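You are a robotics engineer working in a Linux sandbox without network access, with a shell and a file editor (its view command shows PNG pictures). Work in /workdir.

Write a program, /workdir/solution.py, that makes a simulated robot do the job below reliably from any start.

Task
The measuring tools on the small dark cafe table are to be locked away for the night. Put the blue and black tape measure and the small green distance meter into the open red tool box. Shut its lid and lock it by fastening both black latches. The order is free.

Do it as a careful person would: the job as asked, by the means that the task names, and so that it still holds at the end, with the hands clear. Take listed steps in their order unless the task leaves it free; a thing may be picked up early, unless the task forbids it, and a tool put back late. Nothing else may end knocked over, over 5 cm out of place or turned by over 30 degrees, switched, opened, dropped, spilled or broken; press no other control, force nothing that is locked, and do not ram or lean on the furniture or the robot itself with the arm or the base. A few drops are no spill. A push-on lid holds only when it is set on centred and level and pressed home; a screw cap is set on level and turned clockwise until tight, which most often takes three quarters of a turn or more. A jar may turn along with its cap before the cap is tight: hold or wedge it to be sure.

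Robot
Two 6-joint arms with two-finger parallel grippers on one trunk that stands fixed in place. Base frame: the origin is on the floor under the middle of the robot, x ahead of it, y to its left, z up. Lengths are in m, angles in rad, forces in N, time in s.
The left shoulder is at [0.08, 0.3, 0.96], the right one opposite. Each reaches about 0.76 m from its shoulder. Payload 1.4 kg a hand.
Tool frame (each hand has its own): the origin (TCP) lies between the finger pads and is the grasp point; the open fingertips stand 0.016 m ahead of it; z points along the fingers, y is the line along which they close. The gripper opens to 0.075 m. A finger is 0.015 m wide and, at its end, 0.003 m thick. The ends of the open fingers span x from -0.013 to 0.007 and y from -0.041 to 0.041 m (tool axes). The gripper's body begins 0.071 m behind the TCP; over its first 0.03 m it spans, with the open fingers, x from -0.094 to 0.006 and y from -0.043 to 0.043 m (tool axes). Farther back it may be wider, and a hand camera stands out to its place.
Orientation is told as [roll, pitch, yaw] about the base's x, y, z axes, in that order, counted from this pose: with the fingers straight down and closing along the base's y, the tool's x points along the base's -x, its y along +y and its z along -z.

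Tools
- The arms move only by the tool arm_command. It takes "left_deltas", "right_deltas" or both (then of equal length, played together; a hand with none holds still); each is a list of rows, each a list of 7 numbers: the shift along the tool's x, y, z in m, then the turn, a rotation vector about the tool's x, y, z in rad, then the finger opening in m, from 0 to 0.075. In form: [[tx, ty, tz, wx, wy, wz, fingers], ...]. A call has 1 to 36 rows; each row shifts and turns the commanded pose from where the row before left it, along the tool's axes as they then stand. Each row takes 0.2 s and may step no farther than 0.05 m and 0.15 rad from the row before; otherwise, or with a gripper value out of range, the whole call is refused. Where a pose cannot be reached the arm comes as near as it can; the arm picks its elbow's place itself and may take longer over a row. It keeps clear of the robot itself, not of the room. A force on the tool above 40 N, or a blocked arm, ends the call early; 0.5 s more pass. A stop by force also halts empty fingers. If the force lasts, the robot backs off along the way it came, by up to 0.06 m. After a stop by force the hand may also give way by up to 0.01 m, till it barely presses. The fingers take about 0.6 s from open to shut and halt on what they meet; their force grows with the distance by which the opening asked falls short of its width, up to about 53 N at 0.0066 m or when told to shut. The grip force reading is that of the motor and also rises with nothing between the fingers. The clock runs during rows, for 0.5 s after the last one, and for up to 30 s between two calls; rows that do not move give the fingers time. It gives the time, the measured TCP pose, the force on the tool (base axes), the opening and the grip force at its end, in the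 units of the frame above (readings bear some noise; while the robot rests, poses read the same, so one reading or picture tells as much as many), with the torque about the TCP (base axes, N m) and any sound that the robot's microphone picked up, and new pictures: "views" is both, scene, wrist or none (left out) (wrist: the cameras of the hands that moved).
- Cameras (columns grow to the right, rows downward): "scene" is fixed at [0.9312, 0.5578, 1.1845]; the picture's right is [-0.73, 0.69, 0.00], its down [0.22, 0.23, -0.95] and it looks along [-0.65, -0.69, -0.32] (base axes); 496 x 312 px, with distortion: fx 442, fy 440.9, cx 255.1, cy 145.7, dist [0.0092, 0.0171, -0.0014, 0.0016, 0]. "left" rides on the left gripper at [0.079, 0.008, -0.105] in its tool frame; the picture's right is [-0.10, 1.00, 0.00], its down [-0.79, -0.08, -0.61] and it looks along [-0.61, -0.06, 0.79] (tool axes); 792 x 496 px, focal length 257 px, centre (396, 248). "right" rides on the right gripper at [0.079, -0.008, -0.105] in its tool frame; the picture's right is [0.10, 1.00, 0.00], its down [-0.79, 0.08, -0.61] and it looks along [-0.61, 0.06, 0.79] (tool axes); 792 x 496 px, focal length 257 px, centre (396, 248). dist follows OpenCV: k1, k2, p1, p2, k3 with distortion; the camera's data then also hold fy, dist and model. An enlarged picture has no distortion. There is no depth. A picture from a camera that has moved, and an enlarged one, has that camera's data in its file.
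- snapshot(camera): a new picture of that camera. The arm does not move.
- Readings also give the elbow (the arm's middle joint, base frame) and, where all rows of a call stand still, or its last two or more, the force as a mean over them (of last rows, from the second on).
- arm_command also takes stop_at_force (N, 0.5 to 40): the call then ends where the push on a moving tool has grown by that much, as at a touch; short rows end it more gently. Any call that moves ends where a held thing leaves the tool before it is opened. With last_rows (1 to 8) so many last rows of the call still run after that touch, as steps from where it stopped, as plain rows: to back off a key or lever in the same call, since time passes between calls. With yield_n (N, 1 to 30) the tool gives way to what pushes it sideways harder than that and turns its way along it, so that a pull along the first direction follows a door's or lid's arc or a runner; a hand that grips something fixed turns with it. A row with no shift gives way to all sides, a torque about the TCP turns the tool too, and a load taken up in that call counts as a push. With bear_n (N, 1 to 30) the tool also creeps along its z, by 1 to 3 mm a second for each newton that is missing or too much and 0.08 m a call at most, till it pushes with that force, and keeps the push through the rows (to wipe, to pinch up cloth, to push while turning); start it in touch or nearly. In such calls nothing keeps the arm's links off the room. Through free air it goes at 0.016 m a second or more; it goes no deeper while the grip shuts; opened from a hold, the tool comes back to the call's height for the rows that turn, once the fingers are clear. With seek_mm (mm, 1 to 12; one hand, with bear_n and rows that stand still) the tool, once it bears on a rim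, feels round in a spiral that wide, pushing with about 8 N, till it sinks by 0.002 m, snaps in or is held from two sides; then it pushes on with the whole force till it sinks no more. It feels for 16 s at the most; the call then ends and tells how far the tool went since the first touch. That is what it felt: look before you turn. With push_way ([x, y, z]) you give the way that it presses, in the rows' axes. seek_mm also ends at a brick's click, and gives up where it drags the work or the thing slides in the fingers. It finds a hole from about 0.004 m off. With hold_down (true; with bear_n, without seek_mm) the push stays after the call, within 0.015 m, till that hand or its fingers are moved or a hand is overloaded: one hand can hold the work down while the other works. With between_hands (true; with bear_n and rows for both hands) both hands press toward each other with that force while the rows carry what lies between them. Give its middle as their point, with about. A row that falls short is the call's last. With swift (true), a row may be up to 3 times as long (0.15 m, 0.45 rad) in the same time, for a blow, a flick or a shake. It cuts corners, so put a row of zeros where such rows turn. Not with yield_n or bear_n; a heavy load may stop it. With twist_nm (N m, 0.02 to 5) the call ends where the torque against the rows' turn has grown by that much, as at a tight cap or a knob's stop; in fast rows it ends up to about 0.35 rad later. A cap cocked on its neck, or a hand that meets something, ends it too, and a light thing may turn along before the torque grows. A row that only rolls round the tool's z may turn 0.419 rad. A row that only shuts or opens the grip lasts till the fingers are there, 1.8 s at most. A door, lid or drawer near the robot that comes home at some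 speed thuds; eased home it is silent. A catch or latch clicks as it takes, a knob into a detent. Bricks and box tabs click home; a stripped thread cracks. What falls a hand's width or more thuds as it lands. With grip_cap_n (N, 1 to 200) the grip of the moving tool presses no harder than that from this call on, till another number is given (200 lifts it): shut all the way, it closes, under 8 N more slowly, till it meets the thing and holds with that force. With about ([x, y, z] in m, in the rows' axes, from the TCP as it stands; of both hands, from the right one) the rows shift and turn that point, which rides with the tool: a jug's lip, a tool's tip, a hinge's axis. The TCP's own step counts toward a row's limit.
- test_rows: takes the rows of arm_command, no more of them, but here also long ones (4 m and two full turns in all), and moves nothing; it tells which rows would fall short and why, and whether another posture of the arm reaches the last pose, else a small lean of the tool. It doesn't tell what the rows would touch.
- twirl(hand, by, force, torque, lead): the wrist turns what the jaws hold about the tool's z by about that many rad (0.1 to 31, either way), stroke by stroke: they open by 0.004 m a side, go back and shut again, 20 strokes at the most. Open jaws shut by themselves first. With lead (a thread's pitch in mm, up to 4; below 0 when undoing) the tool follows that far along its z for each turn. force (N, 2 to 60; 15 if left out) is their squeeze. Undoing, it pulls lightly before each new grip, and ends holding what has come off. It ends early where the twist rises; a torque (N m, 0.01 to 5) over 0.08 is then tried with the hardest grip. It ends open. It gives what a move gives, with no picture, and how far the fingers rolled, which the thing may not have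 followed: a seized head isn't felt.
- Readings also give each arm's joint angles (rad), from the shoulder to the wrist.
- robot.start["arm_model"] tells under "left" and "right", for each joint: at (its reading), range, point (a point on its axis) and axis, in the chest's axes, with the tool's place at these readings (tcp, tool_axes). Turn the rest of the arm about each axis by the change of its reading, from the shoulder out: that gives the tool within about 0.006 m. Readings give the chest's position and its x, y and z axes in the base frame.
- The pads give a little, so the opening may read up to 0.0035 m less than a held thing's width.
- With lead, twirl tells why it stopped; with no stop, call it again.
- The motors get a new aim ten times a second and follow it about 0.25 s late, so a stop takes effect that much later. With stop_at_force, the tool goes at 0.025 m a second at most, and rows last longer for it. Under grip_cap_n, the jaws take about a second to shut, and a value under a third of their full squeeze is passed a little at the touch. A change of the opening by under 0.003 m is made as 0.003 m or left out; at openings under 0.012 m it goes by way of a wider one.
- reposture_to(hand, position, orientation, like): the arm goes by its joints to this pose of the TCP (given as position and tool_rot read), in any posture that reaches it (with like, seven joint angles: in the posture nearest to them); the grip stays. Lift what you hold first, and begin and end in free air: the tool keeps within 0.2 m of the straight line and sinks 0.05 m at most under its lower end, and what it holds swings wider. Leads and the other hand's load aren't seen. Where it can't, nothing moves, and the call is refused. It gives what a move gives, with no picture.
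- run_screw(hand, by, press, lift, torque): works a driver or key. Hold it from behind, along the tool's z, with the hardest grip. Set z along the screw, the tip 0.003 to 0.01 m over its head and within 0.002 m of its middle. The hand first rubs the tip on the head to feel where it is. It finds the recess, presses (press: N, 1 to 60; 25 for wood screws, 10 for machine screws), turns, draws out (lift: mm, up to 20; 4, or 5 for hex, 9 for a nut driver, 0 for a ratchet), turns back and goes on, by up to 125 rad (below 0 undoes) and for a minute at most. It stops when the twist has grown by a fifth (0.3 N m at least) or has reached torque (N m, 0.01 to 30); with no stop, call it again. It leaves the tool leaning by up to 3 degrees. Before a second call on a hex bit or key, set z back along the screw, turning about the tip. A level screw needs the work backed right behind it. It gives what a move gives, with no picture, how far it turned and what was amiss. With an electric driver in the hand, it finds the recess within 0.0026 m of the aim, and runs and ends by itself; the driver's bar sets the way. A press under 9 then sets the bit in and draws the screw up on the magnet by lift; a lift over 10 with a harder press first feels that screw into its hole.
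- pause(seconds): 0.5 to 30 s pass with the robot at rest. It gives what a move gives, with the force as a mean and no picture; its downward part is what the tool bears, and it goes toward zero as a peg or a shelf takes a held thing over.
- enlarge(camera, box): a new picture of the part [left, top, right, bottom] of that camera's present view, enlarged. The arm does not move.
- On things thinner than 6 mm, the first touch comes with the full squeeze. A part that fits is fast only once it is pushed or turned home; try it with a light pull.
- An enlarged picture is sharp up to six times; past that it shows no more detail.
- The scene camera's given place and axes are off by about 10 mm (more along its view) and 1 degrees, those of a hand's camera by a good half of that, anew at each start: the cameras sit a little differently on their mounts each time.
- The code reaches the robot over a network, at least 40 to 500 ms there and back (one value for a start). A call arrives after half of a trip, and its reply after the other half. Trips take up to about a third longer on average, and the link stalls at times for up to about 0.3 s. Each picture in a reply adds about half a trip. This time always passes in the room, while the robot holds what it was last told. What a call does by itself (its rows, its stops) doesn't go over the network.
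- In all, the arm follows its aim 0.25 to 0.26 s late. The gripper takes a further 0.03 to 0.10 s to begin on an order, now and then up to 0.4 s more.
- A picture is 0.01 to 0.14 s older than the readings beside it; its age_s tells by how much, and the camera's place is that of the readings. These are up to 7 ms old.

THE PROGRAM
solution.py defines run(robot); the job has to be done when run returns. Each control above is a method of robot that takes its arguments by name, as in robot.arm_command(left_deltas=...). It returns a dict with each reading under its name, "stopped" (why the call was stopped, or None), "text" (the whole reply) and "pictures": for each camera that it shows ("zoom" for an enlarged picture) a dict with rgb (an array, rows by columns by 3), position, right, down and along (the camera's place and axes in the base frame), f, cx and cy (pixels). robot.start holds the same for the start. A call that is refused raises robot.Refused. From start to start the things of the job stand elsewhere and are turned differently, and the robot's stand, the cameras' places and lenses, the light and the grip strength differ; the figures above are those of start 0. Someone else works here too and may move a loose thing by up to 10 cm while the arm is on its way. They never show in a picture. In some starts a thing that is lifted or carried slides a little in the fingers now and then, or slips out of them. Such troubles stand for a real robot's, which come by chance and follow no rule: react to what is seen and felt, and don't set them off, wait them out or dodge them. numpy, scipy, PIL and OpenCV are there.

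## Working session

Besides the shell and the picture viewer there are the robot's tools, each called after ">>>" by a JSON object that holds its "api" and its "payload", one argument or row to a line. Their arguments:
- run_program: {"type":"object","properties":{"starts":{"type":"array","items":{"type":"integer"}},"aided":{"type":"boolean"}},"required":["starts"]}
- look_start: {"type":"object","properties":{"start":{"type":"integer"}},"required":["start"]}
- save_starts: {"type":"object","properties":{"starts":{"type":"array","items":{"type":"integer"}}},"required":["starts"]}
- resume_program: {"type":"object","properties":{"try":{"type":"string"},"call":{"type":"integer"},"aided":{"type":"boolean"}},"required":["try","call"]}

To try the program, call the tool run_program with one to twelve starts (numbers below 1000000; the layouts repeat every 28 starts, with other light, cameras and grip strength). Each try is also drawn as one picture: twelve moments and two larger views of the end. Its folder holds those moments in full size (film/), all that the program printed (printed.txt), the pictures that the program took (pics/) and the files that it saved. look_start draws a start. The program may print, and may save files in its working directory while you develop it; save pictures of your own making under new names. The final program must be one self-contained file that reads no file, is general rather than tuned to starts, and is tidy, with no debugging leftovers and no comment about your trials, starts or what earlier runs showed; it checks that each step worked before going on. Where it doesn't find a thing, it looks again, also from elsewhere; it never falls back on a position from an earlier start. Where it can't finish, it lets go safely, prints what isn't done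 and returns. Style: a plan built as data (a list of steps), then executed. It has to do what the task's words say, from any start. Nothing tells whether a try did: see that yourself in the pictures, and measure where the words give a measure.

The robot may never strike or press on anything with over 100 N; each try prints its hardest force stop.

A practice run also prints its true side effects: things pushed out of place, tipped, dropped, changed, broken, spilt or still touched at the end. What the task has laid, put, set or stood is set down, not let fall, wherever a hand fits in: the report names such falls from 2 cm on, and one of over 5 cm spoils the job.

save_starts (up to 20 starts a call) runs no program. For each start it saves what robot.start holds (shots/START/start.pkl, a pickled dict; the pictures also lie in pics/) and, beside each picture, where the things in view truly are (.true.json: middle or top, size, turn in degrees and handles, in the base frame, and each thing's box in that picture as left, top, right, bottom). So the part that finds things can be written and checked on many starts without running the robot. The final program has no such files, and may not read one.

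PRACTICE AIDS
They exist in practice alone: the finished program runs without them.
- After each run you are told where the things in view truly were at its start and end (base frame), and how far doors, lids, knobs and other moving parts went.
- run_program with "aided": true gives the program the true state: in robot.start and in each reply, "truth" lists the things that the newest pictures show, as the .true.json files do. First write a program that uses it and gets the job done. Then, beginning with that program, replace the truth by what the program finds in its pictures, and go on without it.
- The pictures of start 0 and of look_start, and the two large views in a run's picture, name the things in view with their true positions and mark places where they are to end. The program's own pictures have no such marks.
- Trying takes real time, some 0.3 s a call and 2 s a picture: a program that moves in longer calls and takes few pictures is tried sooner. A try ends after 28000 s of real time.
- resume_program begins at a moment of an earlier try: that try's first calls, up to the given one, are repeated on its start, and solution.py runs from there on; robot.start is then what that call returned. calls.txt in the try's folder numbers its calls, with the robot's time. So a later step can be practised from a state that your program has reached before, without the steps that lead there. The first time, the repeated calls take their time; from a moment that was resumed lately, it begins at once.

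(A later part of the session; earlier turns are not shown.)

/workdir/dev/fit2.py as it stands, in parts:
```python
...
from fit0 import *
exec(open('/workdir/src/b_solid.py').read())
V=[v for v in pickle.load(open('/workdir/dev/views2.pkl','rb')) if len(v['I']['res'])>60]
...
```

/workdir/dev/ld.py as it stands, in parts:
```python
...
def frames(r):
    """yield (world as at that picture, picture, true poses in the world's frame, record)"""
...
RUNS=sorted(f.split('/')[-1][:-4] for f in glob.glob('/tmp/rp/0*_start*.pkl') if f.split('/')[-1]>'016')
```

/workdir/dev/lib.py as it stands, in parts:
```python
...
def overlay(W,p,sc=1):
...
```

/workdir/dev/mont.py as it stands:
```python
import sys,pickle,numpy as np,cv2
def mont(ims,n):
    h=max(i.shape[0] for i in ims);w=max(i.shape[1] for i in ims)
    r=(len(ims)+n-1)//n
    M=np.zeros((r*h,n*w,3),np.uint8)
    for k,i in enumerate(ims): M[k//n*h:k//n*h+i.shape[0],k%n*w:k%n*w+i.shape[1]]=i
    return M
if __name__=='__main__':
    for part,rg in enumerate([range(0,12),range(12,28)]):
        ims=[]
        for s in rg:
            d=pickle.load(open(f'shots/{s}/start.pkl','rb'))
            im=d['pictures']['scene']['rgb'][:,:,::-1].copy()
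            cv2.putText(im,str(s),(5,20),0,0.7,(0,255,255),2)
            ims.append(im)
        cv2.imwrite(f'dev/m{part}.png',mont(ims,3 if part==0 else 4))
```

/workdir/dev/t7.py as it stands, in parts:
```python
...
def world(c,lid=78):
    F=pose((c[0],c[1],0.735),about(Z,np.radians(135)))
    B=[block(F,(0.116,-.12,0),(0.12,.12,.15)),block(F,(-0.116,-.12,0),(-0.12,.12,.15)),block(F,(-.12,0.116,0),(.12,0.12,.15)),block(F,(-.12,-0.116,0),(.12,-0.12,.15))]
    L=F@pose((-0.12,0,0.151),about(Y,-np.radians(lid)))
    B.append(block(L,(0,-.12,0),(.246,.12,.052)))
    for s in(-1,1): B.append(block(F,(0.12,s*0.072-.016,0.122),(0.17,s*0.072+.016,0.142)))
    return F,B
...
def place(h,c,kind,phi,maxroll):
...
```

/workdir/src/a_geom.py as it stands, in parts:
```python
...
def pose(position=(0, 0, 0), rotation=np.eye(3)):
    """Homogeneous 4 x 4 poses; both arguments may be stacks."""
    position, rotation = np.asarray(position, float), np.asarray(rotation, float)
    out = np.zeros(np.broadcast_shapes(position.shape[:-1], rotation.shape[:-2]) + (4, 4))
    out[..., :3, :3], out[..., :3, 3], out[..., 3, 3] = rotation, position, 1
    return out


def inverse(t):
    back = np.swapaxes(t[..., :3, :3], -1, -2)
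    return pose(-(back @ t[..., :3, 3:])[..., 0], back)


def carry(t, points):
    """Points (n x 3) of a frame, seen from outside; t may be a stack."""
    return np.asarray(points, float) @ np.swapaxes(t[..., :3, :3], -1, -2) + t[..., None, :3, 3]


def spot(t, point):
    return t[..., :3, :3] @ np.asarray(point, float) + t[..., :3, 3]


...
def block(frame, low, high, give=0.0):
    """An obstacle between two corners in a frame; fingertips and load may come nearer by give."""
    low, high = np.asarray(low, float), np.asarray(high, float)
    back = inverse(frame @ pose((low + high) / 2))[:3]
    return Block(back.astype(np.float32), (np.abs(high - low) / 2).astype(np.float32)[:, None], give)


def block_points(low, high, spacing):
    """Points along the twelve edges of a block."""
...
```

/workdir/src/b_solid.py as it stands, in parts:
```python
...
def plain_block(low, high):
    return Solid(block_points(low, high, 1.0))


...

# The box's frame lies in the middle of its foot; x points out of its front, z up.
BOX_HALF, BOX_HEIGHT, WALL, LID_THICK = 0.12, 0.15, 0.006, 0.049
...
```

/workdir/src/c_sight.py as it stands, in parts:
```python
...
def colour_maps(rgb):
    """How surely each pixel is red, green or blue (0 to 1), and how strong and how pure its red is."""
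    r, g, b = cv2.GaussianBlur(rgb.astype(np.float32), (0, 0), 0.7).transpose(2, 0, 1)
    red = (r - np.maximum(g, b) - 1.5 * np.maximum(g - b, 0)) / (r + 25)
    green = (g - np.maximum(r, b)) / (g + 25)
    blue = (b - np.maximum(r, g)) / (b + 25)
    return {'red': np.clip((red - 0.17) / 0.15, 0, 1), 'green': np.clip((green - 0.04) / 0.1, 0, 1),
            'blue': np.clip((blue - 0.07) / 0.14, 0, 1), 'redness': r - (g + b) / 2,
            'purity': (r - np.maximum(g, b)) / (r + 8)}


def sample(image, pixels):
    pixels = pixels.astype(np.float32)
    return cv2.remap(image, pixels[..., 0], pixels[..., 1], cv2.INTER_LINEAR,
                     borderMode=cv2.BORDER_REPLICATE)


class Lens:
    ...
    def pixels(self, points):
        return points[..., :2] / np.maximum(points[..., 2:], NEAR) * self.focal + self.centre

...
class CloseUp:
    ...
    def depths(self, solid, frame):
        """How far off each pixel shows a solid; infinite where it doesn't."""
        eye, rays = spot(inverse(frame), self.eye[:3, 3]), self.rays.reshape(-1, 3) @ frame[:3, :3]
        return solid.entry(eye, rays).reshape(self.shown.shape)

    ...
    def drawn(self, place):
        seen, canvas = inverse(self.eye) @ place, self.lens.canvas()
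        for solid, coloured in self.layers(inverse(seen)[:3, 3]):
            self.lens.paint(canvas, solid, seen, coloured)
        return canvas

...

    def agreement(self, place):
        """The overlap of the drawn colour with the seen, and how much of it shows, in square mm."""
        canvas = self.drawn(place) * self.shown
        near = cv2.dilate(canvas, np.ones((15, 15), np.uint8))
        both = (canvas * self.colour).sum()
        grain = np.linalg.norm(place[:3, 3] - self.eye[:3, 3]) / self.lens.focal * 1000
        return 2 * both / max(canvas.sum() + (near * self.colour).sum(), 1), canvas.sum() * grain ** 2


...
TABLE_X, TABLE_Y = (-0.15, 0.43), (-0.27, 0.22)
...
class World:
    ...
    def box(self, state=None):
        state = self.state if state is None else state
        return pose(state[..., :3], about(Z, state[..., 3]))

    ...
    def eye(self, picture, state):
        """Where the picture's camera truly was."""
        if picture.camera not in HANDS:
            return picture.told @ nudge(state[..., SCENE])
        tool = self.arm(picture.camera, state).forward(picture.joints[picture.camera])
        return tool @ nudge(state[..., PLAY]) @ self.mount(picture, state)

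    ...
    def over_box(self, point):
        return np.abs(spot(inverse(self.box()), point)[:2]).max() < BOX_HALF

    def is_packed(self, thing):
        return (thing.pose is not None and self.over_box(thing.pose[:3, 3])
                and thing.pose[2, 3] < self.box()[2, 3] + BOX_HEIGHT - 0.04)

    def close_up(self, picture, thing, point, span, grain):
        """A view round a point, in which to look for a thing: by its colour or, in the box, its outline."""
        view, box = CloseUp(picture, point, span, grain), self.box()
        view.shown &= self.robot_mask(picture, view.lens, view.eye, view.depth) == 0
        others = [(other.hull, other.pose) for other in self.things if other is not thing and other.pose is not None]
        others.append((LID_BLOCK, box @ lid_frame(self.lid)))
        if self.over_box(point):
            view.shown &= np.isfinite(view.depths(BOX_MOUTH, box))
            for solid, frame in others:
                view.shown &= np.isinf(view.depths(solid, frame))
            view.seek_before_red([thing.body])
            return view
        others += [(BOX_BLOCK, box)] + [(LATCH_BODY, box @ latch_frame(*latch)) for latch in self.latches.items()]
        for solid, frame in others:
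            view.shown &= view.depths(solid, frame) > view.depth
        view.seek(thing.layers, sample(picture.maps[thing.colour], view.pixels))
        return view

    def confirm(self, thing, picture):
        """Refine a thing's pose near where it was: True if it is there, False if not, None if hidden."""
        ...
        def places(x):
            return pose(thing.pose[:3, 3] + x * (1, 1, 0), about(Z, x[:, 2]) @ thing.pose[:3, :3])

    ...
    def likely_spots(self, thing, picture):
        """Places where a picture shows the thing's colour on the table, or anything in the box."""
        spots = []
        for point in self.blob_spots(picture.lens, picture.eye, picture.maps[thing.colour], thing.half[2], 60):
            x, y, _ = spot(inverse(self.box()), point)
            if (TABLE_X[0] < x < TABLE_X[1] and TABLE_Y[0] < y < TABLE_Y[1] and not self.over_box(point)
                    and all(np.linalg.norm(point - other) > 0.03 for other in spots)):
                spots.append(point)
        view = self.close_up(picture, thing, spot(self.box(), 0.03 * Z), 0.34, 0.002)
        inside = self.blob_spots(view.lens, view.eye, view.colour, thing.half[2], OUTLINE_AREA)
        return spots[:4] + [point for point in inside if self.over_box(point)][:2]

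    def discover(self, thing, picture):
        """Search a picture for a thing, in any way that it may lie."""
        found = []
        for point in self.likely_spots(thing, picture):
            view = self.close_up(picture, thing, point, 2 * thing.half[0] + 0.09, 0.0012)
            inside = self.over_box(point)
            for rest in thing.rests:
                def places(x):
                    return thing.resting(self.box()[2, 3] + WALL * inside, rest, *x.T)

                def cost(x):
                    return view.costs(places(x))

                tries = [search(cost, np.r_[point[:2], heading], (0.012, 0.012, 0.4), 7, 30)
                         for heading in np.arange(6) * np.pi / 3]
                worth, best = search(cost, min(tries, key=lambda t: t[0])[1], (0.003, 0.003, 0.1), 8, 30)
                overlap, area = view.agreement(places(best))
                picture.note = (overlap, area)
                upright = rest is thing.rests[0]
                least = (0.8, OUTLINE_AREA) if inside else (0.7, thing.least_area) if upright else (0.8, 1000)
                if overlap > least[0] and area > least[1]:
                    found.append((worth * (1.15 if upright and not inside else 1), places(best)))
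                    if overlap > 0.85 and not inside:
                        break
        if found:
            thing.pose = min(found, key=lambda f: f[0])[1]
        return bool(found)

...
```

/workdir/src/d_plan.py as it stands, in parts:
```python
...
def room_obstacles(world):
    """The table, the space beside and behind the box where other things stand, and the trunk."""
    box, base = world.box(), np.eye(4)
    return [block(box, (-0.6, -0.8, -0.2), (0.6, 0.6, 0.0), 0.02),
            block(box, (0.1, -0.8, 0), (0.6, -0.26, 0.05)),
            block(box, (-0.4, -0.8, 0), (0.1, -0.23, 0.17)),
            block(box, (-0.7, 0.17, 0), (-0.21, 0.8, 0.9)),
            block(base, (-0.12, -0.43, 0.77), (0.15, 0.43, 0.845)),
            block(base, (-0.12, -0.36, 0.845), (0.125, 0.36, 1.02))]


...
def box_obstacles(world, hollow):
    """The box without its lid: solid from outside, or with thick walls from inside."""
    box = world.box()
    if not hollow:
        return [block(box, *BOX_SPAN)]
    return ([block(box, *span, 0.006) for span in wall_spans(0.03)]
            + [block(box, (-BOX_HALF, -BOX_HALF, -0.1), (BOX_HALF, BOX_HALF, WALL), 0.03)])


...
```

```bash
cd /workdir && cat src/a_geom.py; cat dev/wrap.py dev/ld.py dev/y2.py dev/y3.py; cat solution.py
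```

```text
"""Lock the tape measure and the distance meter into the red tool box."""
import math
from collections import namedtuple
from contextlib import ExitStack, contextmanager, suppress
from functools import partial

import cv2
import numpy as np
from scipy import ndimage
from scipy.optimize import least_squares
from scipy.spatial import ConvexHull
from scipy.spatial.transform import Rotation

# ---------------------------------------------------------------- geometry

X, Y, Z = np.eye(3)
FINGERS_DOWN = np.diag([-1.0, 1.0, -1.0])
DICE = np.random.default_rng(0)


def turn(vector):
    """Rotation matrices of one or many rotation vectors."""
    return Rotation.from_rotvec(vector).as_matrix()


def turn_of(matrix):
    """Rotation vectors of one or many rotation matrices."""
    return Rotation.from_matrix(matrix).as_rotvec()


def about(axis, angle):
    """Rotation matrices about a unit axis by one or many angles."""
    k = np.array([[0, -axis[2], axis[1]], [axis[2], 0, -axis[0]], [-axis[1], axis[0], 0]])
    angle = np.asarray(angle, float)[..., None, None]
    return np.eye(3) + np.sin(angle) * k + (1 - np.cos(angle)) * (k @ k)


def pose(position=(0, 0, 0), rotation=np.eye(3)):
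    """Homogeneous 4 x 4 poses; both arguments may be stacks."""
    position, rotation = np.asarray(position, float), np.asarray(rotation, float)
    out = np.zeros(np.broadcast_shapes(position.shape[:-1], rotation.shape[:-2]) + (4, 4))
    out[..., :3, :3], out[..., :3, 3], out[..., 3, 3] = rotation, position, 1
    return out


def inverse(t):
    back = np.swapaxes(t[..., :3, :3], -1, -2)
    return pose(-(back @ t[..., :3, 3:])[..., 0], back)


def carry(t, points):
    """Points (n x 3) of a frame, seen from outside; t may be a stack."""
    return np.asarray(points, float) @ np.swapaxes(t[..., :3, :3], -1, -2) + t[..., None, :3, 3]


def spot(t, point):
    return t[..., :3, :3] @ np.asarray(point, float) + t[..., :3, 3]


def shifted(t, offset):
    return pose(t[..., :3, 3] + offset, t[..., :3, :3])


def nudge(six):
    """The small pose of a shift (three numbers) and a turn (three more)."""
    return pose(six[..., :3], turn(six[..., 3:6]))


def six_of(t):
    return np.concatenate([t[..., :3, 3], turn_of(t[..., :3, :3])], -1)


def near(a, b, distance, angle):
    """Whether two poses are within a distance and an angle of each other."""
    shift, swing = np.linalg.norm(six_of(inverse(a) @ b).reshape(2, 3), axis=1)
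    return shift < distance and swing < angle


def wrapped(angle):
    return (angle + np.pi) % (2 * np.pi) - np.pi


def unit(vector):
    vector = np.asarray(vector, float)
    return vector / np.linalg.norm(vector, axis=-1, keepdims=True)


def along_lines(corners, spacing, closed=False):
    """Points along a chain of straight lines."""
    corners = np.asarray(corners, float)
    if closed:
        corners = np.vstack([corners, corners[:1]])
    out = [] if closed else [corners[:1]]
    for a, b in zip(corners[:-1], corners[1:]):
        out.append(np.linspace(a, b, int(np.linalg.norm(b - a) / spacing) + 2)[1:])
    return np.vstack(out)


def search(cost, mean, spread, rounds=14, count=60):
    """The least cost, and where it is, by sampling ever closer round the best samples."""
    mean, spread = np.array(mean, float), np.array(spread, float)
    best = (cost(mean[None])[0], mean)
    for _ in range(rounds):
        samples = mean + spread * DICE.standard_normal((count, len(mean)))
        samples[0] = best[1]
        costs = cost(samples)
        good = np.argsort(costs)[:count // 6]
        best = (costs[good[0]], samples[good[0]])
        mean, spread = samples[good].mean(0), 0.55 * spread + 0.45 * samples[good].std(0)
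    return best


def explore(cost, low, high, count=4000):
    """Like search, but between bounds and from the best few of a wide scatter."""
    low, high = np.array(low, float), np.array(high, float)
    samples = DICE.uniform(low, high, (count, len(low)))
    found = sorted(zip(cost(samples), samples), key=lambda f: f[0])
    for keep, share, rounds in ((10, 0.1, 5), (3, 0.05, 10)):
        found = sorted((search(lambda x: cost(x.clip(low, high)), where, (high - low) * share, rounds, 42)
                        for _, where in found[:keep]), key=lambda f: f[0])
    return found[0][0], found[0][1].clip(low, high)


Block = namedtuple('Block', 'back half give')


def block(frame, low, high, give=0.0):
    """An obstacle between two corners in a frame; fingertips and load may come nearer by give."""
    low, high = np.asarray(low, float), np.asarray(high, float)
    back = inverse(frame @ pose((low + high) / 2))[:3]
    return Block(back.astype(np.float32), (np.abs(high - low) / 2).astype(np.float32)[:, None], give)


def block_points(low, high, spacing):
    """Points along the twelve edges of a block."""
    (x0, y0, z0), (x1, y1, z1) = low, high
    ring = [(x0, y0), (x1, y0), (x1, y1), (x0, y1)]
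    rings = [along_lines([(x, y, z) for x, y in ring], spacing, True) for z in (z0, z1)]
    posts = [along_lines([(x, y, z0), (x, y, z1)], spacing)[1:-1] for x, y in ring]
    return np.vstack(rings + posts)


def distance_to(obstacle, points):
    """Signed distances from a block to points, given as four rows x, y, z, 1."""
    over = np.abs(obstacle.back @ points) - obstacle.half
    inside = np.minimum(np.maximum(np.maximum(over[0], over[1]), over[2]), 0)
    np.maximum(over, 0, out=over)
    return np.sqrt(over[0] ** 2 + over[1] ** 2 + over[2] ** 2) + inside


# ---------------------------------------------------------------- the arm and the hand

WIDE = 0.075
FINGERTIP = 0.016
JOINT_STIFFNESS = np.array([60.0, 60.0, 60.0, 25.0, 25.0, 10.0])


class Chain:
    """Kinematics of one arm, with all joints at zero as the reference posture."""

    def __init__(self, model, chest):
        self.used = [i for i, axis in enumerate(model['axis']) if np.linalg.norm(axis) > 0.5]
        self.limits = np.array(model['range'])[self.used]
        self.axes = unit(np.array(model['axis'])[self.used])
        self.points = np.array(model['point'])[self.used] + chest
        tool_axes = Rotation.from_matrix(np.array(model['tool_axes']).T).as_matrix()
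        self.tool = pose(np.array(model['tcp']) + chest, tool_axes)
        links = self.links(-np.array(model['at'])[self.used])
        self.axes = np.round(np.einsum('kij,kj->ki', links[:, :3, :3], self.axes))
        self.points = np.array([spot(link, p) for link, p in zip(links, self.points)])
        self.tool = links[5] @ self.tool
        self.wrist = self.points[5] + self.axes[5] * ((self.points[4] - self.points[5]) @ self.axes[5])

    def links(self, q):
        """How each link has moved from the reference posture: (..., 6, 4, 4)."""
        out, total = [], np.eye(4)
        for i, (axis, point) in enumerate(zip(self.axes, self.points)):
            rotation = about(axis, q[..., i])
            total = total @ pose(point - rotation @ point, rotation)
            out.append(total)
        return np.stack(out, -3)

    def forward(self, q):
        return self.links(np.asarray(q, float))[..., 5, :, :] @ self.tool

    def solve(self, t):
        """Elbow-up joint angles for tool poses; the elbow's goes below zero out of reach."""
        moved = t @ inverse(self.tool)
        wrist = spot(moved, self.wrist) - self.points[0]
        heading = np.arctan2(wrist[..., 1], wrist[..., 0])
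        rotation = about(Z, -heading) @ moved[..., :3, :3]
        pointing = rotation @ self.tool[:3, 2]
        pitch = np.arctan2(pointing[..., 0], pointing[..., 2]) % (2 * np.pi)
        pitch = np.where(pitch > 1.6 * np.pi, pitch - 2 * np.pi, pitch)
        swing = np.arccos(np.clip(pointing[..., 1] * self.tool[1, 2], -1, 1))
        shoulder = self.points[1] - self.points[0]
        upper, fore = self.points[2] - self.points[1], self.points[3] - self.points[2]
        neck = self.wrist[2] - self.points[3][2]
        out = np.hypot(wrist[..., 0], wrist[..., 1]) - shoulder[0] - neck * np.sin(pitch)
        up = wrist[..., 2] - shoulder[2] - neck * np.cos(pitch)
        a, b = math.hypot(upper[0], upper[2]), math.hypot(fore[0], fore[2])
        cosine = (out ** 2 + up ** 2 - a * a - b * b) / (2 * a * b)
        bend = np.arccos(np.clip(cosine, -1, 1))
        lean = np.arctan2(out, up) - np.arctan2(b * np.sin(bend), a + b * np.cos(bend))
        elbow = bend - math.atan2(fore[0], fore[2])
        rest = about(self.axes[4], -swing) @ about(Y, -pitch) @ rotation
        roll = np.arctan2((rest @ X) @ np.cross(self.axes[5], X), rest[..., 0, 0])
        return np.stack([heading * self.axes[0][2], lean, np.where(cosine > 1, 1 - cosine, elbow),
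                         wrapped(pitch - lean - elbow), swing, roll], -1)

    def straining(self, q, force):
        """The joint angles to aim at, for the soft joints to press with the fingertips at a posture."""
        links, tip = self.links(q), spot(self.forward(q), FINGERTIP * Z)
        axes = np.einsum('kij,kj->ki', links[:, :3, :3], self.axes)
        pivots = np.einsum('kij,kj->ki', links[:, :3, :3], self.points) + links[:, :3, 3]
        return q + np.cross(axes, tip - pivots) @ force / JOINT_STIFFNESS

    def room(self):
        """Joint limits, with the elbow kept from straightening."""
        limits = self.limits.copy()
        limits[2, 0] = 0.5
        return limits

    def slack(self, q):
        """How far the tightest joint is from its limit."""
        limits = self.room()
        return np.minimum(q - limits[:, 0], limits[:, 1] - q).min(-1)


class TrueChain:
    """An arm as it really stands: its shoulder is off, and so is each joint's reading."""

    def __init__(self, chain, errors):
        self.chain, self.offsets = chain, errors[..., 6:12]
        self.base = pose(chain.points[0]) @ nudge(errors[..., :6]) @ pose(-chain.points[0])
        self.tool, self.points, self.wrist = chain.tool, chain.points, chain.wrist
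        self.room, self.slack = chain.room, chain.slack

    def links(self, q):
        return self.base @ self.chain.links(q + self.offsets)

    def forward(self, q):
        return self.base @ self.chain.forward(q + self.offsets)

    def solve(self, t):
        return self.chain.solve(inverse(self.base) @ t) - self.offsets


def finger_corners(opening, side):
    """The inner and the outer outline of one finger in the tool frame."""
    outline = np.array([(0.007, 0.016, 0.003), (-0.008, 0.016, 0.003), (-0.05, -0.02, 0.014),
                        (-0.094, -0.042, 0.022), (-0.094, -0.062, 0.023), (0.007, -0.062, 0.024),
                        (0.007, -0.045, 0.024)])
    x, z, thick = outline.T
    return (np.c_[x, np.full(len(x), side * opening / 2), z],
            np.c_[x, side * (opening / 2 + thick), z])


class Body:
    """The hand, the arm and what the hand holds, as small balls that ride on the links."""

    def __init__(self, arm, opening, load=None, upper_arm=False):
        parts = []
        for side in (-1, 1):
            inner, outer = finger_corners(opening, side)
            parts += [(along_lines(inner[:4], 0.012), 0.0), (along_lines(outer, 0.011, True), 0.0),
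                      (along_lines([inner[0], inner[6]], 0.012), 0.0)]
        parts.append((block_points((-0.088, -0.037, -0.078), (0.0, 0.037, -0.068), 0.013), 0.006))
        parts.append((along_lines([(-0.044, 0, -0.1), (-0.044, 0, -0.19)], 0.015), 0.031))
        parts.append((along_lines([(-0.01, 0, -0.107), (0.075, 0, -0.107)], 0.01), 0.008))
        side = np.sign(arm.points[0][1])
        parts.append((np.array([(0.089, side * y, -0.11) for y in (0.0, 0.012)]), 0.019))
        tips = [points[:, 2] > -0.025 for points, _ in parts]
        if load is not None:
            parts.append((load, 0.0))
            tips.append(np.ones(len(load), bool))
        balls = [(5, carry(arm.tool, points), radius) for points, radius in parts]
        motor = arm.wrist - np.outer([0.05, 0.065, 0.078], X)
        balls.append((3, motor, 0.036))
        balls.append((3, along_lines([arm.points[3], motor[0]], 0.025), 0.036))
        balls.append((2, along_lines([arm.points[2], arm.points[3]], 0.025), 0.04))
        if upper_arm:
            balls.append((1, along_lines([arm.points[1], arm.points[2]], 0.03), 0.04))
        self.arm = arm
        self.link = np.concatenate([np.full(len(p), k) for k, p, _ in balls])
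        self.centres = np.vstack([p for _, p, _ in balls])
        self.radii = np.concatenate([np.full(len(p), r, np.float32) for _, p, r in balls])
        self.tips = np.zeros(len(self.link), np.float32)
        self.tips[:sum(map(len, tips))] = np.concatenate(tips)

    def placed(self, q):
        links = self.arm.links(q)
        out = np.empty(links.shape[:-3] + self.centres.shape)
        for k in np.unique(self.link):
            out[..., self.link == k, :] = carry(links[..., k, :, :], self.centres[self.link == k])
        return out

    def gaps(self, q, obstacles):
        """The distance from each obstacle (columns) in each posture (rows)."""
        q = np.atleast_2d(q)
        out = np.empty((len(q), len(obstacles)))
        for i in range(0, len(q), 60):
            points = np.ones((4, len(q[i:i + 60]) * len(self.link)), np.float32)
            points[:3] = self.placed(q[i:i + 60]).reshape(-1, 3).T
            for k, obstacle in enumerate(obstacles):
                distances = distance_to(obstacle, points).reshape(-1, len(self.link))
                out[i:i + 60, k] = (distances + (obstacle.give * self.tips - self.radii)).min(1)
        return out

    def crowding(self, q, obstacles, scale=0.008):
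        """A cost for postures: 1 at a touch or at a joint's limit, and fading with distance."""
        slack = self.arm.slack(q)
        cost = np.where(slack > 0, np.exp(-np.abs(slack) / 0.02), 50 - 50 * slack)
        gaps = self.gaps(q[slack > 0], obstacles) / scale
        cost[slack > 0] += np.where(gaps > 0, np.exp(-np.abs(gaps)), 1 - gaps).sum(1)
        return cost
# dev wrapper: logs all calls (replayable), writes a trace file and overlays
import traceback
class Logged:
    def __init__(s,robot,replay=None):
        s._r=robot;s._log=[];s._replay=replay;s.start=robot.start if robot else replay[0][2];s._log.append(('start',{},s.start));s.Refused=getattr(robot,'Refused',ValueError);s._truth={t['name']:t for t in s.start.get('truth',[]) if 'centre' in t}
    def __getattr__(s,name):
        def call(**kw):
            if s._replay:
                if len(s._log)>=len(s._replay): raise SystemExit('replay over')
                n,k,r=s._replay[len(s._log)]
                if n!=name: raise SystemExit(f'replay diverged at {len(s._log)} {n} {name}')
            else: r=getattr(s._r,name)(**kw)
            s._log.append((name,kw,r))
            for t in [t for t in r.get('truth',[]) if 'centre' in t]:
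                o=s._truth.get(t['name']);s._truth[t['name']]=t
                if o and t['name'] in('tape measure','laser distance meter','red tool box') and 'left_position' in r:
                    d=np.subtract(t['centre'],o['centre']);dy=(t['yaw']-o['yaw']+90)%180-90
                    if (np.linalg.norm(d)>.008 or abs(dy)>6) and min(np.linalg.norm(np.subtract(t['centre'],r[h+'_position'])) for h in HANDS)>.045: T('MOVED',t['name'],(d*1000).round(),round(dy))
            if name=='arm_command':
                h='left' if 'left_deltas' in kw else 'right';odd=[l for l in r['text'].split('\n') if not l.startswith(('time','left_','right_','chest','left joints','right joints','truth'))]
                T(f"#{len(s._log)-1} t{r['time']:.0f} {h[0]} n{len(kw[h+'_deltas'])} p{np.array(r[h+'_position'])*100} F{np.array(r[h+'_force'])} o{r[h+'_opening']}",r['stopped'] or '',*[o[:200] for o in odd],depth=2)
            return r
        return call
TR=[]
def T(*a,depth=0):
    st=[f.name for f in traceback.extract_stack() if '/src/f_' in f.filename or '/src/g_e' in f.filename]
    TR.append(' '.join(map(str,a))+('  <'+'/'.join(st[-2:])+'>' if depth else ''))
PICS=[]
def instrument(L):
    def wrap(cls,name,after):
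        f=getattr(cls,name)
        def g(self,*a,**k):
            r=f(self,*a,**k);after(self,r,*a,**k);return r
        setattr(cls,name,g)
    def err(W,t):
        TP=true_poses(L._truth)
        if t.pose is None: return 'None'
        b=spot(inverse(W.box()),t.pose[:3,3])*1000;out=f'at {b.round()} up{np.argmax(np.abs(t.pose[2,:3]))}'
        if t.name in TP and 'box' in TP:
            P=W.box()@inverse(TP['box'])@TP[t.name];R=P[:3,:3].T@t.pose[:3,:3]
            out+=f' err {((t.pose-P)[:3,3]*1000).round()} {(np.degrees(np.arctan2(R[1,0],R[0,0]))+90)%180-90:.0f}'
        return out
    def aft(what):
        def f(W,r,t,p):
            T(f'   {what} {t.name[0]} {p.camera} {r} {np.array(getattr(p,"note",0))} {err(W,t)}')
            if PICS and PICS[-1][0] is p: PICS[-1][2]=overlay(W,p)
        return f
    wrap(World,'confirm',aft('confirm'));wrap(World,'discover',aft('discover'))
    def latch(W,r,p,side):
        t=L._truth.get('red tool box %s latch'%('first','second')[side>0],{});T(f'   latch {side} {r} {np.array(p.note)} true',t.get('now'))
    wrap(World,'measure_latch',latch)
    def strained(A,r,postures,forces):
        W=A.world;T('   strain',*[f"{h[0]} tip{(spot(inverse(W.box())@A.tool(h),(0,0,FINGERTIP))*1000).round()} ask{(f@W.box()[:3,:3]).round()} F{(np.array(A.reply.get(h+'_mean force',A.reply[h+'_force']))@W.box()[:3,:3]).round()}" for h,f in forces.items()])
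    wrap(Arms,'strain',strained)
    def glided(A,r,h,path,paces):
        W=A.world;e=six_of(inverse(W.arm(h).forward(path[-1]))@A.tool(h));TR[-1]+=f" e{((A.tool(h)-W.arm(h).forward(path[-1]))[:3,3]*1000).round().astype(int)} {np.degrees(np.linalg.norm(e[3:])):.0f}"
    wrap(Arms,'glide',glided)
    import builtins
    globals()['print']=lambda *a:(builtins.print(*a),T('PRINT',*a))
    def looked(A,p,cam):
        W=A.world;T(f'#{len(L._log)-1} look {cam} {p.fitted} {np.array(getattr(p,"note",0))} box {W.state[:3]*1000} {np.degrees(W.state[3:5])}',depth=1);PICS.append([p,len(L._log)-1,overlay(W,p)]);p.state=W.state.copy();p.spread=W.spread.copy();p.world=W;p.truth=dict(L._truth)
    wrap(Arms,'look',looked)
    g=globals()
    for n in('plan_transfer','plan_sharing','plan_staging','plan_packing'):
        def mk(f,n):
            def w(*a,**k):
                r=f(*a,**k)
                if '/src/d_' not in traceback.extract_stack()[-2].filename: T('  ',n,'%.2f'%r.cost,*((a[1].name,r.grasp.hand,'%.2f pitch %.2f'%(r.grasp.cost,r.grasp.pitch),r.packer) if n=='plan_transfer' else (r.posture,)))
                return r
            return w
        g[n]=mk(g[n],n)
def finish(L,save=True):
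    import os
    open('trace.txt','w').write('\n'.join(TR)+'\n');os.makedirs('ov',exist_ok=True)
    for p,k,im in PICS: cv2.imwrite(f'ov/{k:03d}{p.camera[0]}.jpg',im)
    if save: pickle.dump(L._log,open('log.pkl','wb'))
def logged_run(robot,main,replay=None):
    L=Logged(robot,replay);instrument(L);t0=time.process_time()
    try: main(L)
    except Exception: e=traceback.format_exc();T(e);print(e[-600:])
    finally: T('cpu %.0f'%(time.process_time()-t0));finish(L,replay is None)
from lib import *
def frames(r):
    """yield (world as at that picture, picture, true poses in the world's frame, record)"""
    S,OUT=pickle.load(open(f'/tmp/rp/{r}.pkl','rb'));W=World(S)
    for o in OUT:
        t=o['told'];d=dict(rgb=o['rgb'],f=o['f'],cx=o['c'][0]+.5,cy=o['c'][1]+.5,position=t[:3,3],right=t[:3,0],down=t[:3,1],along=t[:3,2])
        p=W.pictures({**o['reply'],'pictures':{o['cam']:d}})[0];p.eye=o['eye'];p.fitted=o['fitted']
        W.state,W.spread,W.latches=o['state'].copy(),o['spread'].copy(),o['latches']
        for th,ps in zip(W.things,o['poses']): th.pose=ps
        TP=true_poses(o['truth']);TP={k:W.box()@inverse(TP['box'])@v for k,v in TP.items()}
        yield W,p,TP,o
RUNS=sorted(f.split('/')[-1][:-4] for f in glob.glob('/tmp/rp/0*_start*.pkl') if f.split('/')[-1]>'016')
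from ld import *
part=int(sys.argv[1]);rows=[]
for r in RUNS[part::2]:
    for W,p,TP,o in frames(r):
        if not p.fitted and o['cam']=='scene' or any(o['held'].values()) or W.lid<.5: continue
        for th in W.things:
            if th.name in TP: th.pose=TP[th.name]
        t=W.things[0];T=t.pose
        if T is None: continue
        def e(): 
            d=inverse(T)@t.pose;return np.linalg.norm(d[:3,3])*1000,np.degrees(np.arctan2(d[1,0],d[0,0]))
        p.note=(0,0);c=W.confirm(t,p);ov,ar=p.note[:2];ce=e()
        t.pose=None;d=W.discover(t,p);de=e() if d else (0,0)
        rows.append((r[9:],o['k'],o['cam'][0],int(W.over_box(T[:3,3])),c,ov,ar,*ce,d,*de,np.sign(spot(inverse(T),p.eye[:3,3])[1])))
pickle.dump(rows,open(f'/tmp/y2_{part}.pkl','wb'))
import pickle,numpy as np
R=sum((pickle.load(open(f'/tmp/y2_{k}.pkl','rb')) for k in (0,1)),[])
print(len(R),'confirm T/F/N',[sum(r[4] is v for r in R) for v in (True,False,None)],'discovered',sum(r[9] for r in R))
for lo,hi in((0,330),(330,660),(660,1e9)):
    for s in(-1,1):
        a=[r for r in R if r[4] is not None and lo<=r[6]<hi and not r[3] and r[12]==s]
        if a: print(lo,s,len(a),'ov pct',np.percentile([r[5] for r in a],[0,10,50]).round(2),'err',np.percentile([r[7] for r in a],[50,90,100]).round(1),np.percentile([abs(r[8]) for r in a],[50,90,100]).round(1),'disc',sum(r[9] for r in a))
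for r in R:
    if r[4] is False or r[7]>6 or (r[9] and (r[10]>8 or abs(r[11])>12)): print(*[round(float(x),2) if isinstance(x,(float,np.floating)) else x for x in r])
exec(open('/workdir/dev/lib.py').read());exec(open('/workdir/dev/wrap.py').read())
main=run
def run(robot): logged_run(robot,main)
```

```bash
cd /workdir/dev && export OMP_NUM_THREADS=1 OPENBLAS_NUM_THREADS=1 && ls /tmp/rp | head -20; (time (python3 y2.py 0 & python3 y2.py 1; wait)) 2>&1 | tail -4; python3 y3.py; cat lib.py | head -60; cat sm.py
```

```text
012_start4.pkl
012_start9.pkl
016_start10.pkl
016_start11.pkl
016_start12.pkl
016_start13.pkl
016_start14.pkl
016_start15.pkl
016_start6.pkl
016_start8.pkl
ov
trace.txt

real	1m24.543s
user	2m15.602s
sys	0m0.595s
162 confirm T/F/N [103, 15, 44] discovered 77
0 -1 5 ov pct [0.4  0.4  0.42] err [0.  0.9 1. ] [0.  3.9 4.2] disc 0
0 1 4 ov pct [0.64 0.67 0.81] err [ 2.1  8.7 11.1] [1.7 3.7 4.5] disc 0
330 -1 30 ov pct [0.38 0.39 0.66] err [0.8 2.1 6.6] [ 0.4  3.6 15.1] disc 11
330 1 14 ov pct [0.62 0.65 0.75] err [1.6 2.8 3.9] [1.3 2.1 2.4] disc 9
660 -1 18 ov pct [0.74 0.79 0.86] err [1.2 1.8 2.7] [1.5 2.3 2.7] disc 15
660 1 32 ov pct [0.63 0.8  0.85] err [1.3 5.7 6.3] [0.8 2.2 3.7] disc 32
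10 7 l 0 True 0.84 913.56 6.31 -0.73 True 5.11 1.34 1.0
10 51 l 1 True 0.92 2556.25 1.86 -1.93 True 1.66 178.46 1.0
12 28 l 0 False 0.63 668.84 0.0 0.0 True 13.19 36.54 1.0
14 38 s 0 False 0.42 366.01 0.0 0.0 False 0 0 -1.0
14 40 s 0 False 0.42 381.04 0.0 -0.0 False 0 0 -1.0
14 49 s 0 False 0.43 336.67 0.0 0.0 False 0 0 -1.0
14 51 s 0 False 0.44 347.59 0.0 0.0 False 0 0 -1.0
14 60 s 0 False 0.42 315.75 0.0 0.0 False 0 0 -1.0
14 62 s 0 False 0.42 319.74 0.0 0.0 False 0 0 -1.0
14 76 l 0 True 0.77 440.54 0.39 -0.47 True 35.6 -107.12 -1.0
14 80 s 0 False 0.43 341.68 0.0 0.0 False 0 0 -1.0
14 82 s 0 False 0.44 357.7 0.0 0.0 False 0 0 -1.0
14 87 s 0 False 0.4 276.34 0.0 0.0 False 0 0 -1.0
14 88 s 0 False 0.4 338.99 0.0 -0.0 False 0 0 -1.0
14 89 s 0 False 0.41 334.29 0.0 -0.0 False 0 0 -1.0
14 90 s 0 False 0.38 333.52 0.0 -0.0 False 0 0 -1.0
14 91 s 0 False 0.38 384.64 0.0 0.0 False 0 0 -1.0
14 92 s 0 False 0.38 369.06 0.0 -0.0 False 0 0 -1.0
11 26 r 0 True 0.75 296.47 11.1 4.5 False 0 0 1.0
11 39 r 1 True 0.87 2808.08 4.13 0.76 True 4.88 179.28 1.0
13 15 l 0 True 0.85 774.46 6.25 2.35 True 6.58 1.67 1.0
13 74 r 1 True 0.96 1079.74 1.87 -2.45 True 42.52 -105.62 -1.0
15 28 s 0 True 0.65 406.97 6.55 -14.8 False 0 0 -1.0
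15 30 s 0 True 0.66 407.98 6.56 -15.12 False 0 0 -1.0
8 51 l 1 True 0.93 2527.71 1.18 -4.2 True 1.15 176.47 -1.0
8 55 r 1 True 0.9 1905.54 4.77 -11.69 True 3.61 -12.86 -1.0
import sys,pickle,time,json,glob
sys.path.insert(0,'/workdir/dev')
for _f in sorted(glob.glob('/workdir/src/[a-y]_*.py')): exec(compile(open(_f).read(),_f,'exec'))
from mont import mont
np.set_printoptions(precision=2,suppress=True,linewidth=190)
def start(s): return pickle.load(open(f'/workdir/shots/{s}/start.pkl','rb'))
def truth(s): return {t['name']:t for c in ('scene','left','right') for t in json.load(open(f'/workdir/shots/{s}/pics/000_{c}.true.json'))['things']}
def true_poses(T):
    out={}
    if 'red tool box' in T: c=T['red tool box']['centre'];out['box']=pose((c[0],c[1],.735),about(Z,np.radians(T['red tool box']['yaw']-90)))
    if 'tape measure' in T: out['tape measure']=pose(T['tape measure']['centre'],about(Z,np.radians(T['tape measure']['yaw'])))
    if 'laser distance meter' in T: out['distance meter']=pose(T['laser distance meter']['centre'],about(Z,np.radians(T['laser distance meter']['yaw']+90)))
    return out
def overlay(W,p,sc=1):
    im=p.rgb[:,:,::-1].copy();m=W.robot_mask(p,p.lens,p.eye);im[m>0]=im[m>0]//2+50
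    T=inverse(p.eye)@W.box();part,pts,_=W.outline_marks(p,m,W.state)
    for k,q in zip(part,pts): cv2.circle(im,tuple(p.lens.pixels(spot(T@(lid_frame(W.lid) if k else np.eye(4)),q)).round().astype(int)),1,(0,255,255),-1)
    for t in W.things:
        if t.pose is not None:
            for q in carry(inverse(p.eye)@t.pose,block_points(-t.half,t.half,.008)):
                if q[2]>.02: cv2.circle(im,tuple(p.lens.pixels(q).round().astype(int)),1,(255,0,255),-1)
    return cv2.resize(im,None,fx=sc,fy=sc,interpolation=cv2.INTER_AREA)
import sys,re,glob
import numpy as np
for d in sorted(glob.glob(f'/workdir/runs/{sys.argv[1]}*'),key=lambda d:int(d.split('start')[1])):
    try: L=open(d+'/trace.txt').read().split('\n')
    except FileNotFoundError: continue
    out=[];sv='';k='';lat=[];ge=[];plans=[]
    for l in L:
        m=re.match(r'#(\d+)',l);k=m.group(1) if m else k;l=re.sub(' +',' ',l).strip()
        if l.startswith('latch'):
            n=re.findall(r'-?[\d.]+',l.split('[')[1]);lat.append(f"{'' if 'True' in l else '?'}{float(n[2]):.1f}/{l.split()[-1]}")
        elif l.startswith('plan_'): plans.append(l[5]+l[6]+l.split()[1]+(l.split()[4][0]+('>' if 'None' not in l else '') if 'transfer' in l else ''))
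        elif l.startswith(('PRINT','Trace','File','MOVED')) and 'Both tools' not in l or 'Error' in l: out.append(f'#{k} {l[:110]}')
        elif l.startswith('#') and re.search('stopped|reach|heard: (?!click|thud <shut_lid)',l): out.append(re.sub(r' p\[.*?\]','',l)[:170])
        elif l.startswith(('confirm','discover')):
            e=re.search(r'err \[(.*?)\] (-?\d+)',l);big=e and (np.abs(np.array(e.group(1).split(),float)).max()>6 or abs(int(e.group(2)))>6)
            if int(k or 0)>2 and(big and ' True' in l or l.startswith('discover') and ' True' in l and int(k)>8): out.append(f'#{k} {l[:100]}')
        if 'survey' in l and ' look ' in l: sv+=l.split()[2][0] if 'True' in l else l.split()[2][0].upper()
        e=re.search(r' e\[(.*?)\]',l)
        if e: ge.append(np.abs(np.array(e.group(1).split(),float)).max())
    print(d.split('/')[-1],'calls',k,L[-2],sv,' '.join(plans),'| latch',' '.join(lat),'| maxe',max(ge,default=0))
    for o in out[:int(sys.argv[2]) if len(sys.argv)>2 else 10]: print('    ',o)
```

```bash
cd /workdir/dev && export OMP_NUM_THREADS=1 OPENBLAS_NUM_THREADS=1 && cat > y4.py <<'E'
from ld import *
want={'016_start12':[28],'016_start14':[38,76],'016_start13':[74],'016_start15':[28],'016_start11':[26]};ims=[]
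for r,ks in want.items():
    for W,p,TP,o in frames(r):
        if o['k'] not in ks: continue
        for th in W.things:
            if th.name in TP: th.pose=TP[th.name]
        t=W.things[0];v=W.close_up(p,t,t.pose[:3,3],.14,.0005)
        rgb=sample(p.rgb,v.pixels)[:,:,::-1].copy();d=v.drawn(t.pose)
        m=np.dstack([v.colour*255,d*255*v.shown,(~v.shown)*120]).astype(np.uint8)
        cv2.putText(rgb,f'{r[9:]}:{o["k"]}',(3,15),0,.5,(255,255,255));ims.append(np.vstack([rgb,m]))
cv2.imwrite('m.png',np.hstack(ims))
E
python3 y4.py
```

```text
(no output)
```

View /workdir/dev/m.png

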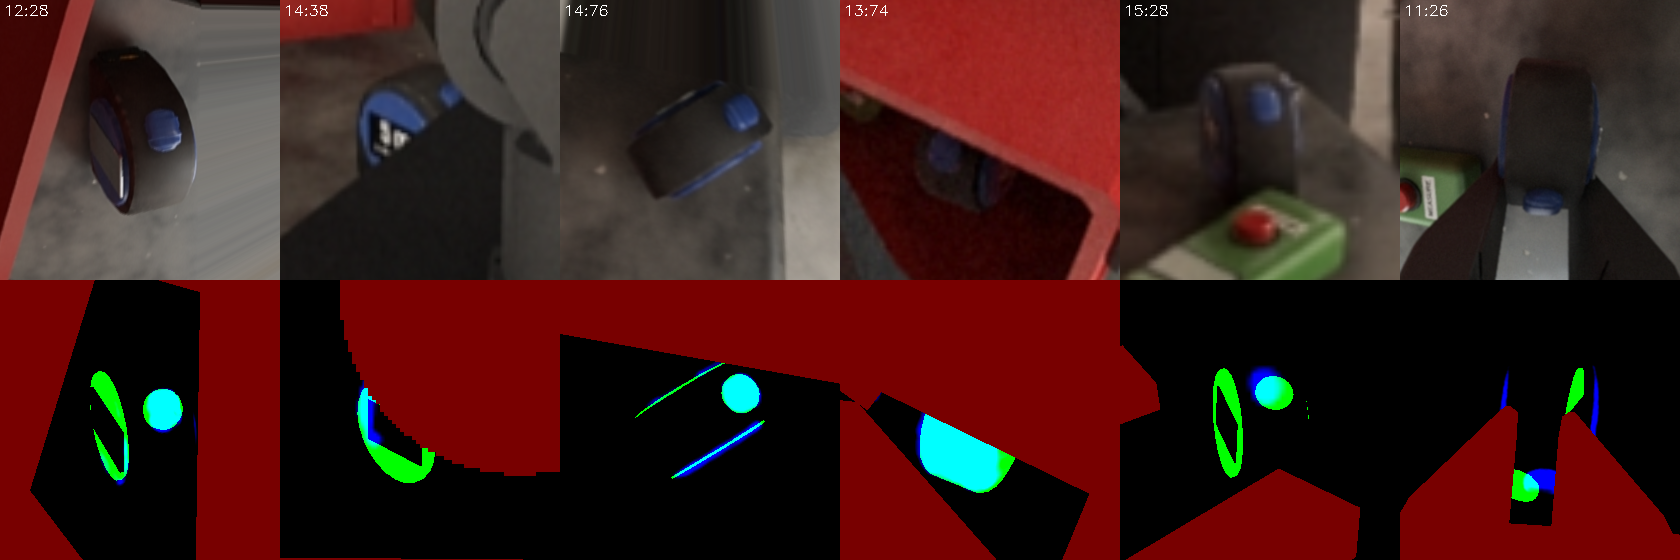

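```bash
cd /workdir/dev && export OMP_NUM_THREADS=1 OPENBLAS_NUM_THREADS=1 && cat > y5.py <<'E'
from ld import *
P=[]
for r in RUNS:
    for W,p,TP,o in frames(r):
        if not p.fitted or any(o['held'].values()) or W.lid<.5 or 'tape measure' not in TP: continue
        for th in W.things:
            if th.name in TP: th.pose=TP[th.name]
        t=W.things[0]
        if W.is_packed(t): continue
        if not W.confirm(t,p): t.pose=TP[t.name]
        v=W.close_up(p,t,t.pose[:3,3],.14,.0007);d=v.drawn(t.pose)
        rgb=sample(cv2.GaussianBlur(p.rgb.astype(np.float32),(0,0),.7),v.pixels)
        a=(cv2.erode(d,np.ones((4,4),np.uint8))>0)&v.shown;b=(cv2.dilate(d,np.ones((11,11),np.uint8))==0)&v.shown
        if a.sum()>50: P.append((r[9:],o['k'],o['cam'][0],rgb[a],rgb[b]))
print(len(P))
for k in (1,.6,.4,.2,0):
  for lo,w in((.07,.14),(.05,.12)):
    def f(c):
        r,g,b=c.T;return np.clip(((b-g-k*np.maximum(r-g,0))/(b+25)-lo)/w,0,1)
    hit=np.array([f(x[3]).mean() for x in P]);fa=np.array([f(x[4]).sum()*.49 for x in P])
    print(k,lo,'hit',np.percentile(hit,[0,5,20,50]).round(2),'false mm2',np.percentile(fa,[50,80,95,100]).round())
E
python3 y5.py
```

```text
91
1 0.07 hit [0.18 0.19 0.78 0.95] false mm2 [ 0.  2. 22. 71.]
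1 0.05 hit [0.2  0.2  0.87 0.97] false mm2 [ 0.  3. 35. 86.]
0.6 0.07 hit [0.18 0.19 0.82 0.95] false mm2 [ 0.  2. 25. 72.]
0.6 0.05 hit [0.2  0.2  0.87 0.98] false mm2 [ 0.  5. 39. 87.]
0.4 0.07 hit [0.18 0.19 0.84 0.95] false mm2 [ 0.  4. 27. 72.]
0.4 0.05 hit [0.2  0.2  0.87 0.98] false mm2 [ 0.  8. 43. 88.]
0.2 0.07 hit [0.18 0.19 0.84 0.95] false mm2 [ 0.  6. 30. 73.]
0.2 0.05 hit [0.2  0.2  0.89 0.99] false mm2 [ 0.  9. 47. 88.]
0 0.07 hit [0.18 0.19 0.84 0.96] false mm2 [ 0.  6. 41. 73.]
0 0.05 hit [0.2  0.2  0.91 0.99] false mm2 [ 0. 10. 62. 99.]
```

```bash
cd /workdir && python3 - <<'E'
import re
def sub(f,a,b,n=1):
    s=open(f).read();assert s.count(a)==n,(f,a,s.count(a));open(f,'w').write(s.replace(a,b))
c='src/c_sight.py'
sub(c,"blue = (b - np.maximum(r, g)) / (b + 25)","blue = (b - g - 0.3 * np.maximum(r - g, 0)) / (b + 25)")
sub(c,"np.clip((blue - 0.07) / 0.14, 0, 1)","np.clip((blue - 0.06) / 0.13, 0, 1)")
sub(c,'''    def agreement(self, place):
''','''    def shown_share(self, place):
        canvas = self.drawn(place)
        return (canvas * self.shown).sum() / max(canvas.sum(), 1)

    def agreement(self, place):
''')
sub(c,'''    def is_packed(self, thing):''','''    def over_table(self, point):
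        x, y, _ = spot(inverse(self.box()), point)
        return TABLE_X[0] < x < TABLE_X[1] and TABLE_Y[0] < y < TABLE_Y[1] and not self.over_box(point)

    def is_packed(self, thing):''')
sub(c,'''            x, y, _ = spot(inverse(self.box()), point)
            if (TABLE_X[0] < x < TABLE_X[1] and TABLE_Y[0] < y < TABLE_Y[1] and not self.over_box(point)
                    and all(np.linalg.norm(point - other) > 0.03 for other in spots)):
''','''            if self.over_table(point) and all(np.linalg.norm(point - other) > 0.03 for other in spots):
''')
sub(c,'''        for solid, frame in others:
            view.shown &= view.depths(solid, frame) > view.depth
''','''        for solid, frame in others + [(solid, np.eye(4)) for solid in TRUNK_BLOCKS]:
            view.shown &= view.depths(solid, frame) > view.depth
''')
sub(c,'''                overlap, area = view.agreement(places(best))
                picture.note = (overlap, area)
                upright = rest is thing.rests[0]
''','''                place, upright = places(best), rest is thing.rests[0]
                overlap, area = view.agreement(place)
                picture.note = (overlap, area)
''')
sub(c,'''                if overlap > least[0] and area > least[1]:
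                    found.append((worth * (1.15 if upright and not inside else 1), places(best)))
''','''                if (overlap > least[0] and area > least[1] and view.shown_share(place) > 0.55
                        and (inside or self.over_table(place[:3, 3]))):
                    found.append((worth * (1.15 if upright and not inside else 1), place))
''')
b='src/b_solid.py'
sub(b,'''# The box's frame lies in the middle of its foot''','''TRUNK_SPANS = [((-0.12, -0.43, 0.77), (0.15, 0.43, 0.845)), ((-0.12, -0.36, 0.845), (0.125, 0.36, 1.02))]
TRUNK_BLOCKS = [plain_block(*span) for span in TRUNK_SPANS]

# The box's frame lies in the middle of its foot''')
d='src/d_plan.py'
sub(d,'''    box, base = world.box(), np.eye(4)
''','''    box = world.box()
''')
sub(d,'''(-0.21, 0.8, 0.9)),
            block(base, (-0.12, -0.43, 0.77), (0.15, 0.43, 0.845)),
            block(base, (-0.12, -0.36, 0.845), (0.125, 0.36, 1.02))]''','''(-0.21, 0.8, 0.9)),
            *(block(np.eye(4), *span) for span in TRUNK_SPANS)]''')
E
cd dev; export OMP_NUM_THREADS=1 OPENBLAS_NUM_THREADS=1; cat > y4.py <<'E'
from ld import *
want={'016_start14':[38,76]};ims=[]
for r,ks in want.items():
    for W,p,TP,o in frames(r):
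        if o['k'] not in ks: continue
        im=overlay(W,p)
        for sp in TRUNK_SPANS:
            for q in carry(inverse(p.eye),block_points(*sp,.005)):
                if q[2]>.02: cv2.circle(im,tuple(p.lens.pixels(q).round().astype(int)),1,(0,255,0),-1)
        ims.append(cv2.resize(im,(792,496)))
cv2.imwrite('m.png',np.hstack(ims))
E
python3 y4.py; (python3 y2.py 0 & python3 y2.py 1; wait); python3 y3.py
```

```text
162 confirm T/F/N [104, 0, 58] discovered 79
0 -1 2 ov pct [0.8  0.8  0.81] err [0.7 0.8 0.8] [3.  3.2 3.3] disc 0
0 1 4 ov pct [0.62 0.66 0.82] err [ 1.9  8.4 10.9] [1.7 3.4 3.9] disc 0
330 -1 19 ov pct [0.64 0.67 0.76] err [1.4 3.4 7.8] [ 1.1  6.4 15. ] disc 12
330 1 14 ov pct [0.68 0.68 0.75] err [1.7 2.7 4.3] [1.  2.2 3. ] disc 10
660 -1 18 ov pct [0.8  0.81 0.86] err [1.2 1.8 3.1] [1.5 2.4 3. ] disc 17
660 1 32 ov pct [0.79 0.81 0.86] err [1.5 5.8 6.5] [0.8 2.2 3.7] disc 31
10 7 l 0 True 0.83 920.83 6.54 -1.02 True 6.19 -0.06 1.0
10 51 l 1 True 0.92 2556.49 1.91 -1.98 True 2.27 177.95 1.0
12 38 l 0 True 0.94 479.05 1.45 -0.57 True 22.07 -64.07 -1.0
14 76 l 0 True 0.76 434.65 0.58 -0.05 True 43.06 -152.86 -1.0
11 26 r 0 True 0.77 299.91 10.93 3.95 False 0 0 1.0
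11 39 r 1 True 0.87 2806.51 4.26 1.16 True 4.24 -178.08 1.0
13 15 l 0 True 0.85 777.25 6.26 2.47 True 6.49 1.46 1.0
13 71 l 1 True 0.87 2149.72 2.35 1.45 True 1.48 -175.95 -1.0
15 28 s 0 True 0.67 408.91 7.82 -14.9 False 0 0 -1.0
15 30 s 0 True 0.67 409.84 7.08 -15.05 False 0 0 -1.0
15 61 l 1 True 0.93 2295.52 2.09 0.3 True 2.88 -179.27 1.0
8 51 l 1 True 0.93 2533.53 1.03 -3.75 True 1.12 176.73 -1.0
8 55 r 1 True 0.9 1919.97 4.69 -11.14 True 41.95 -26.99 -1.0
```

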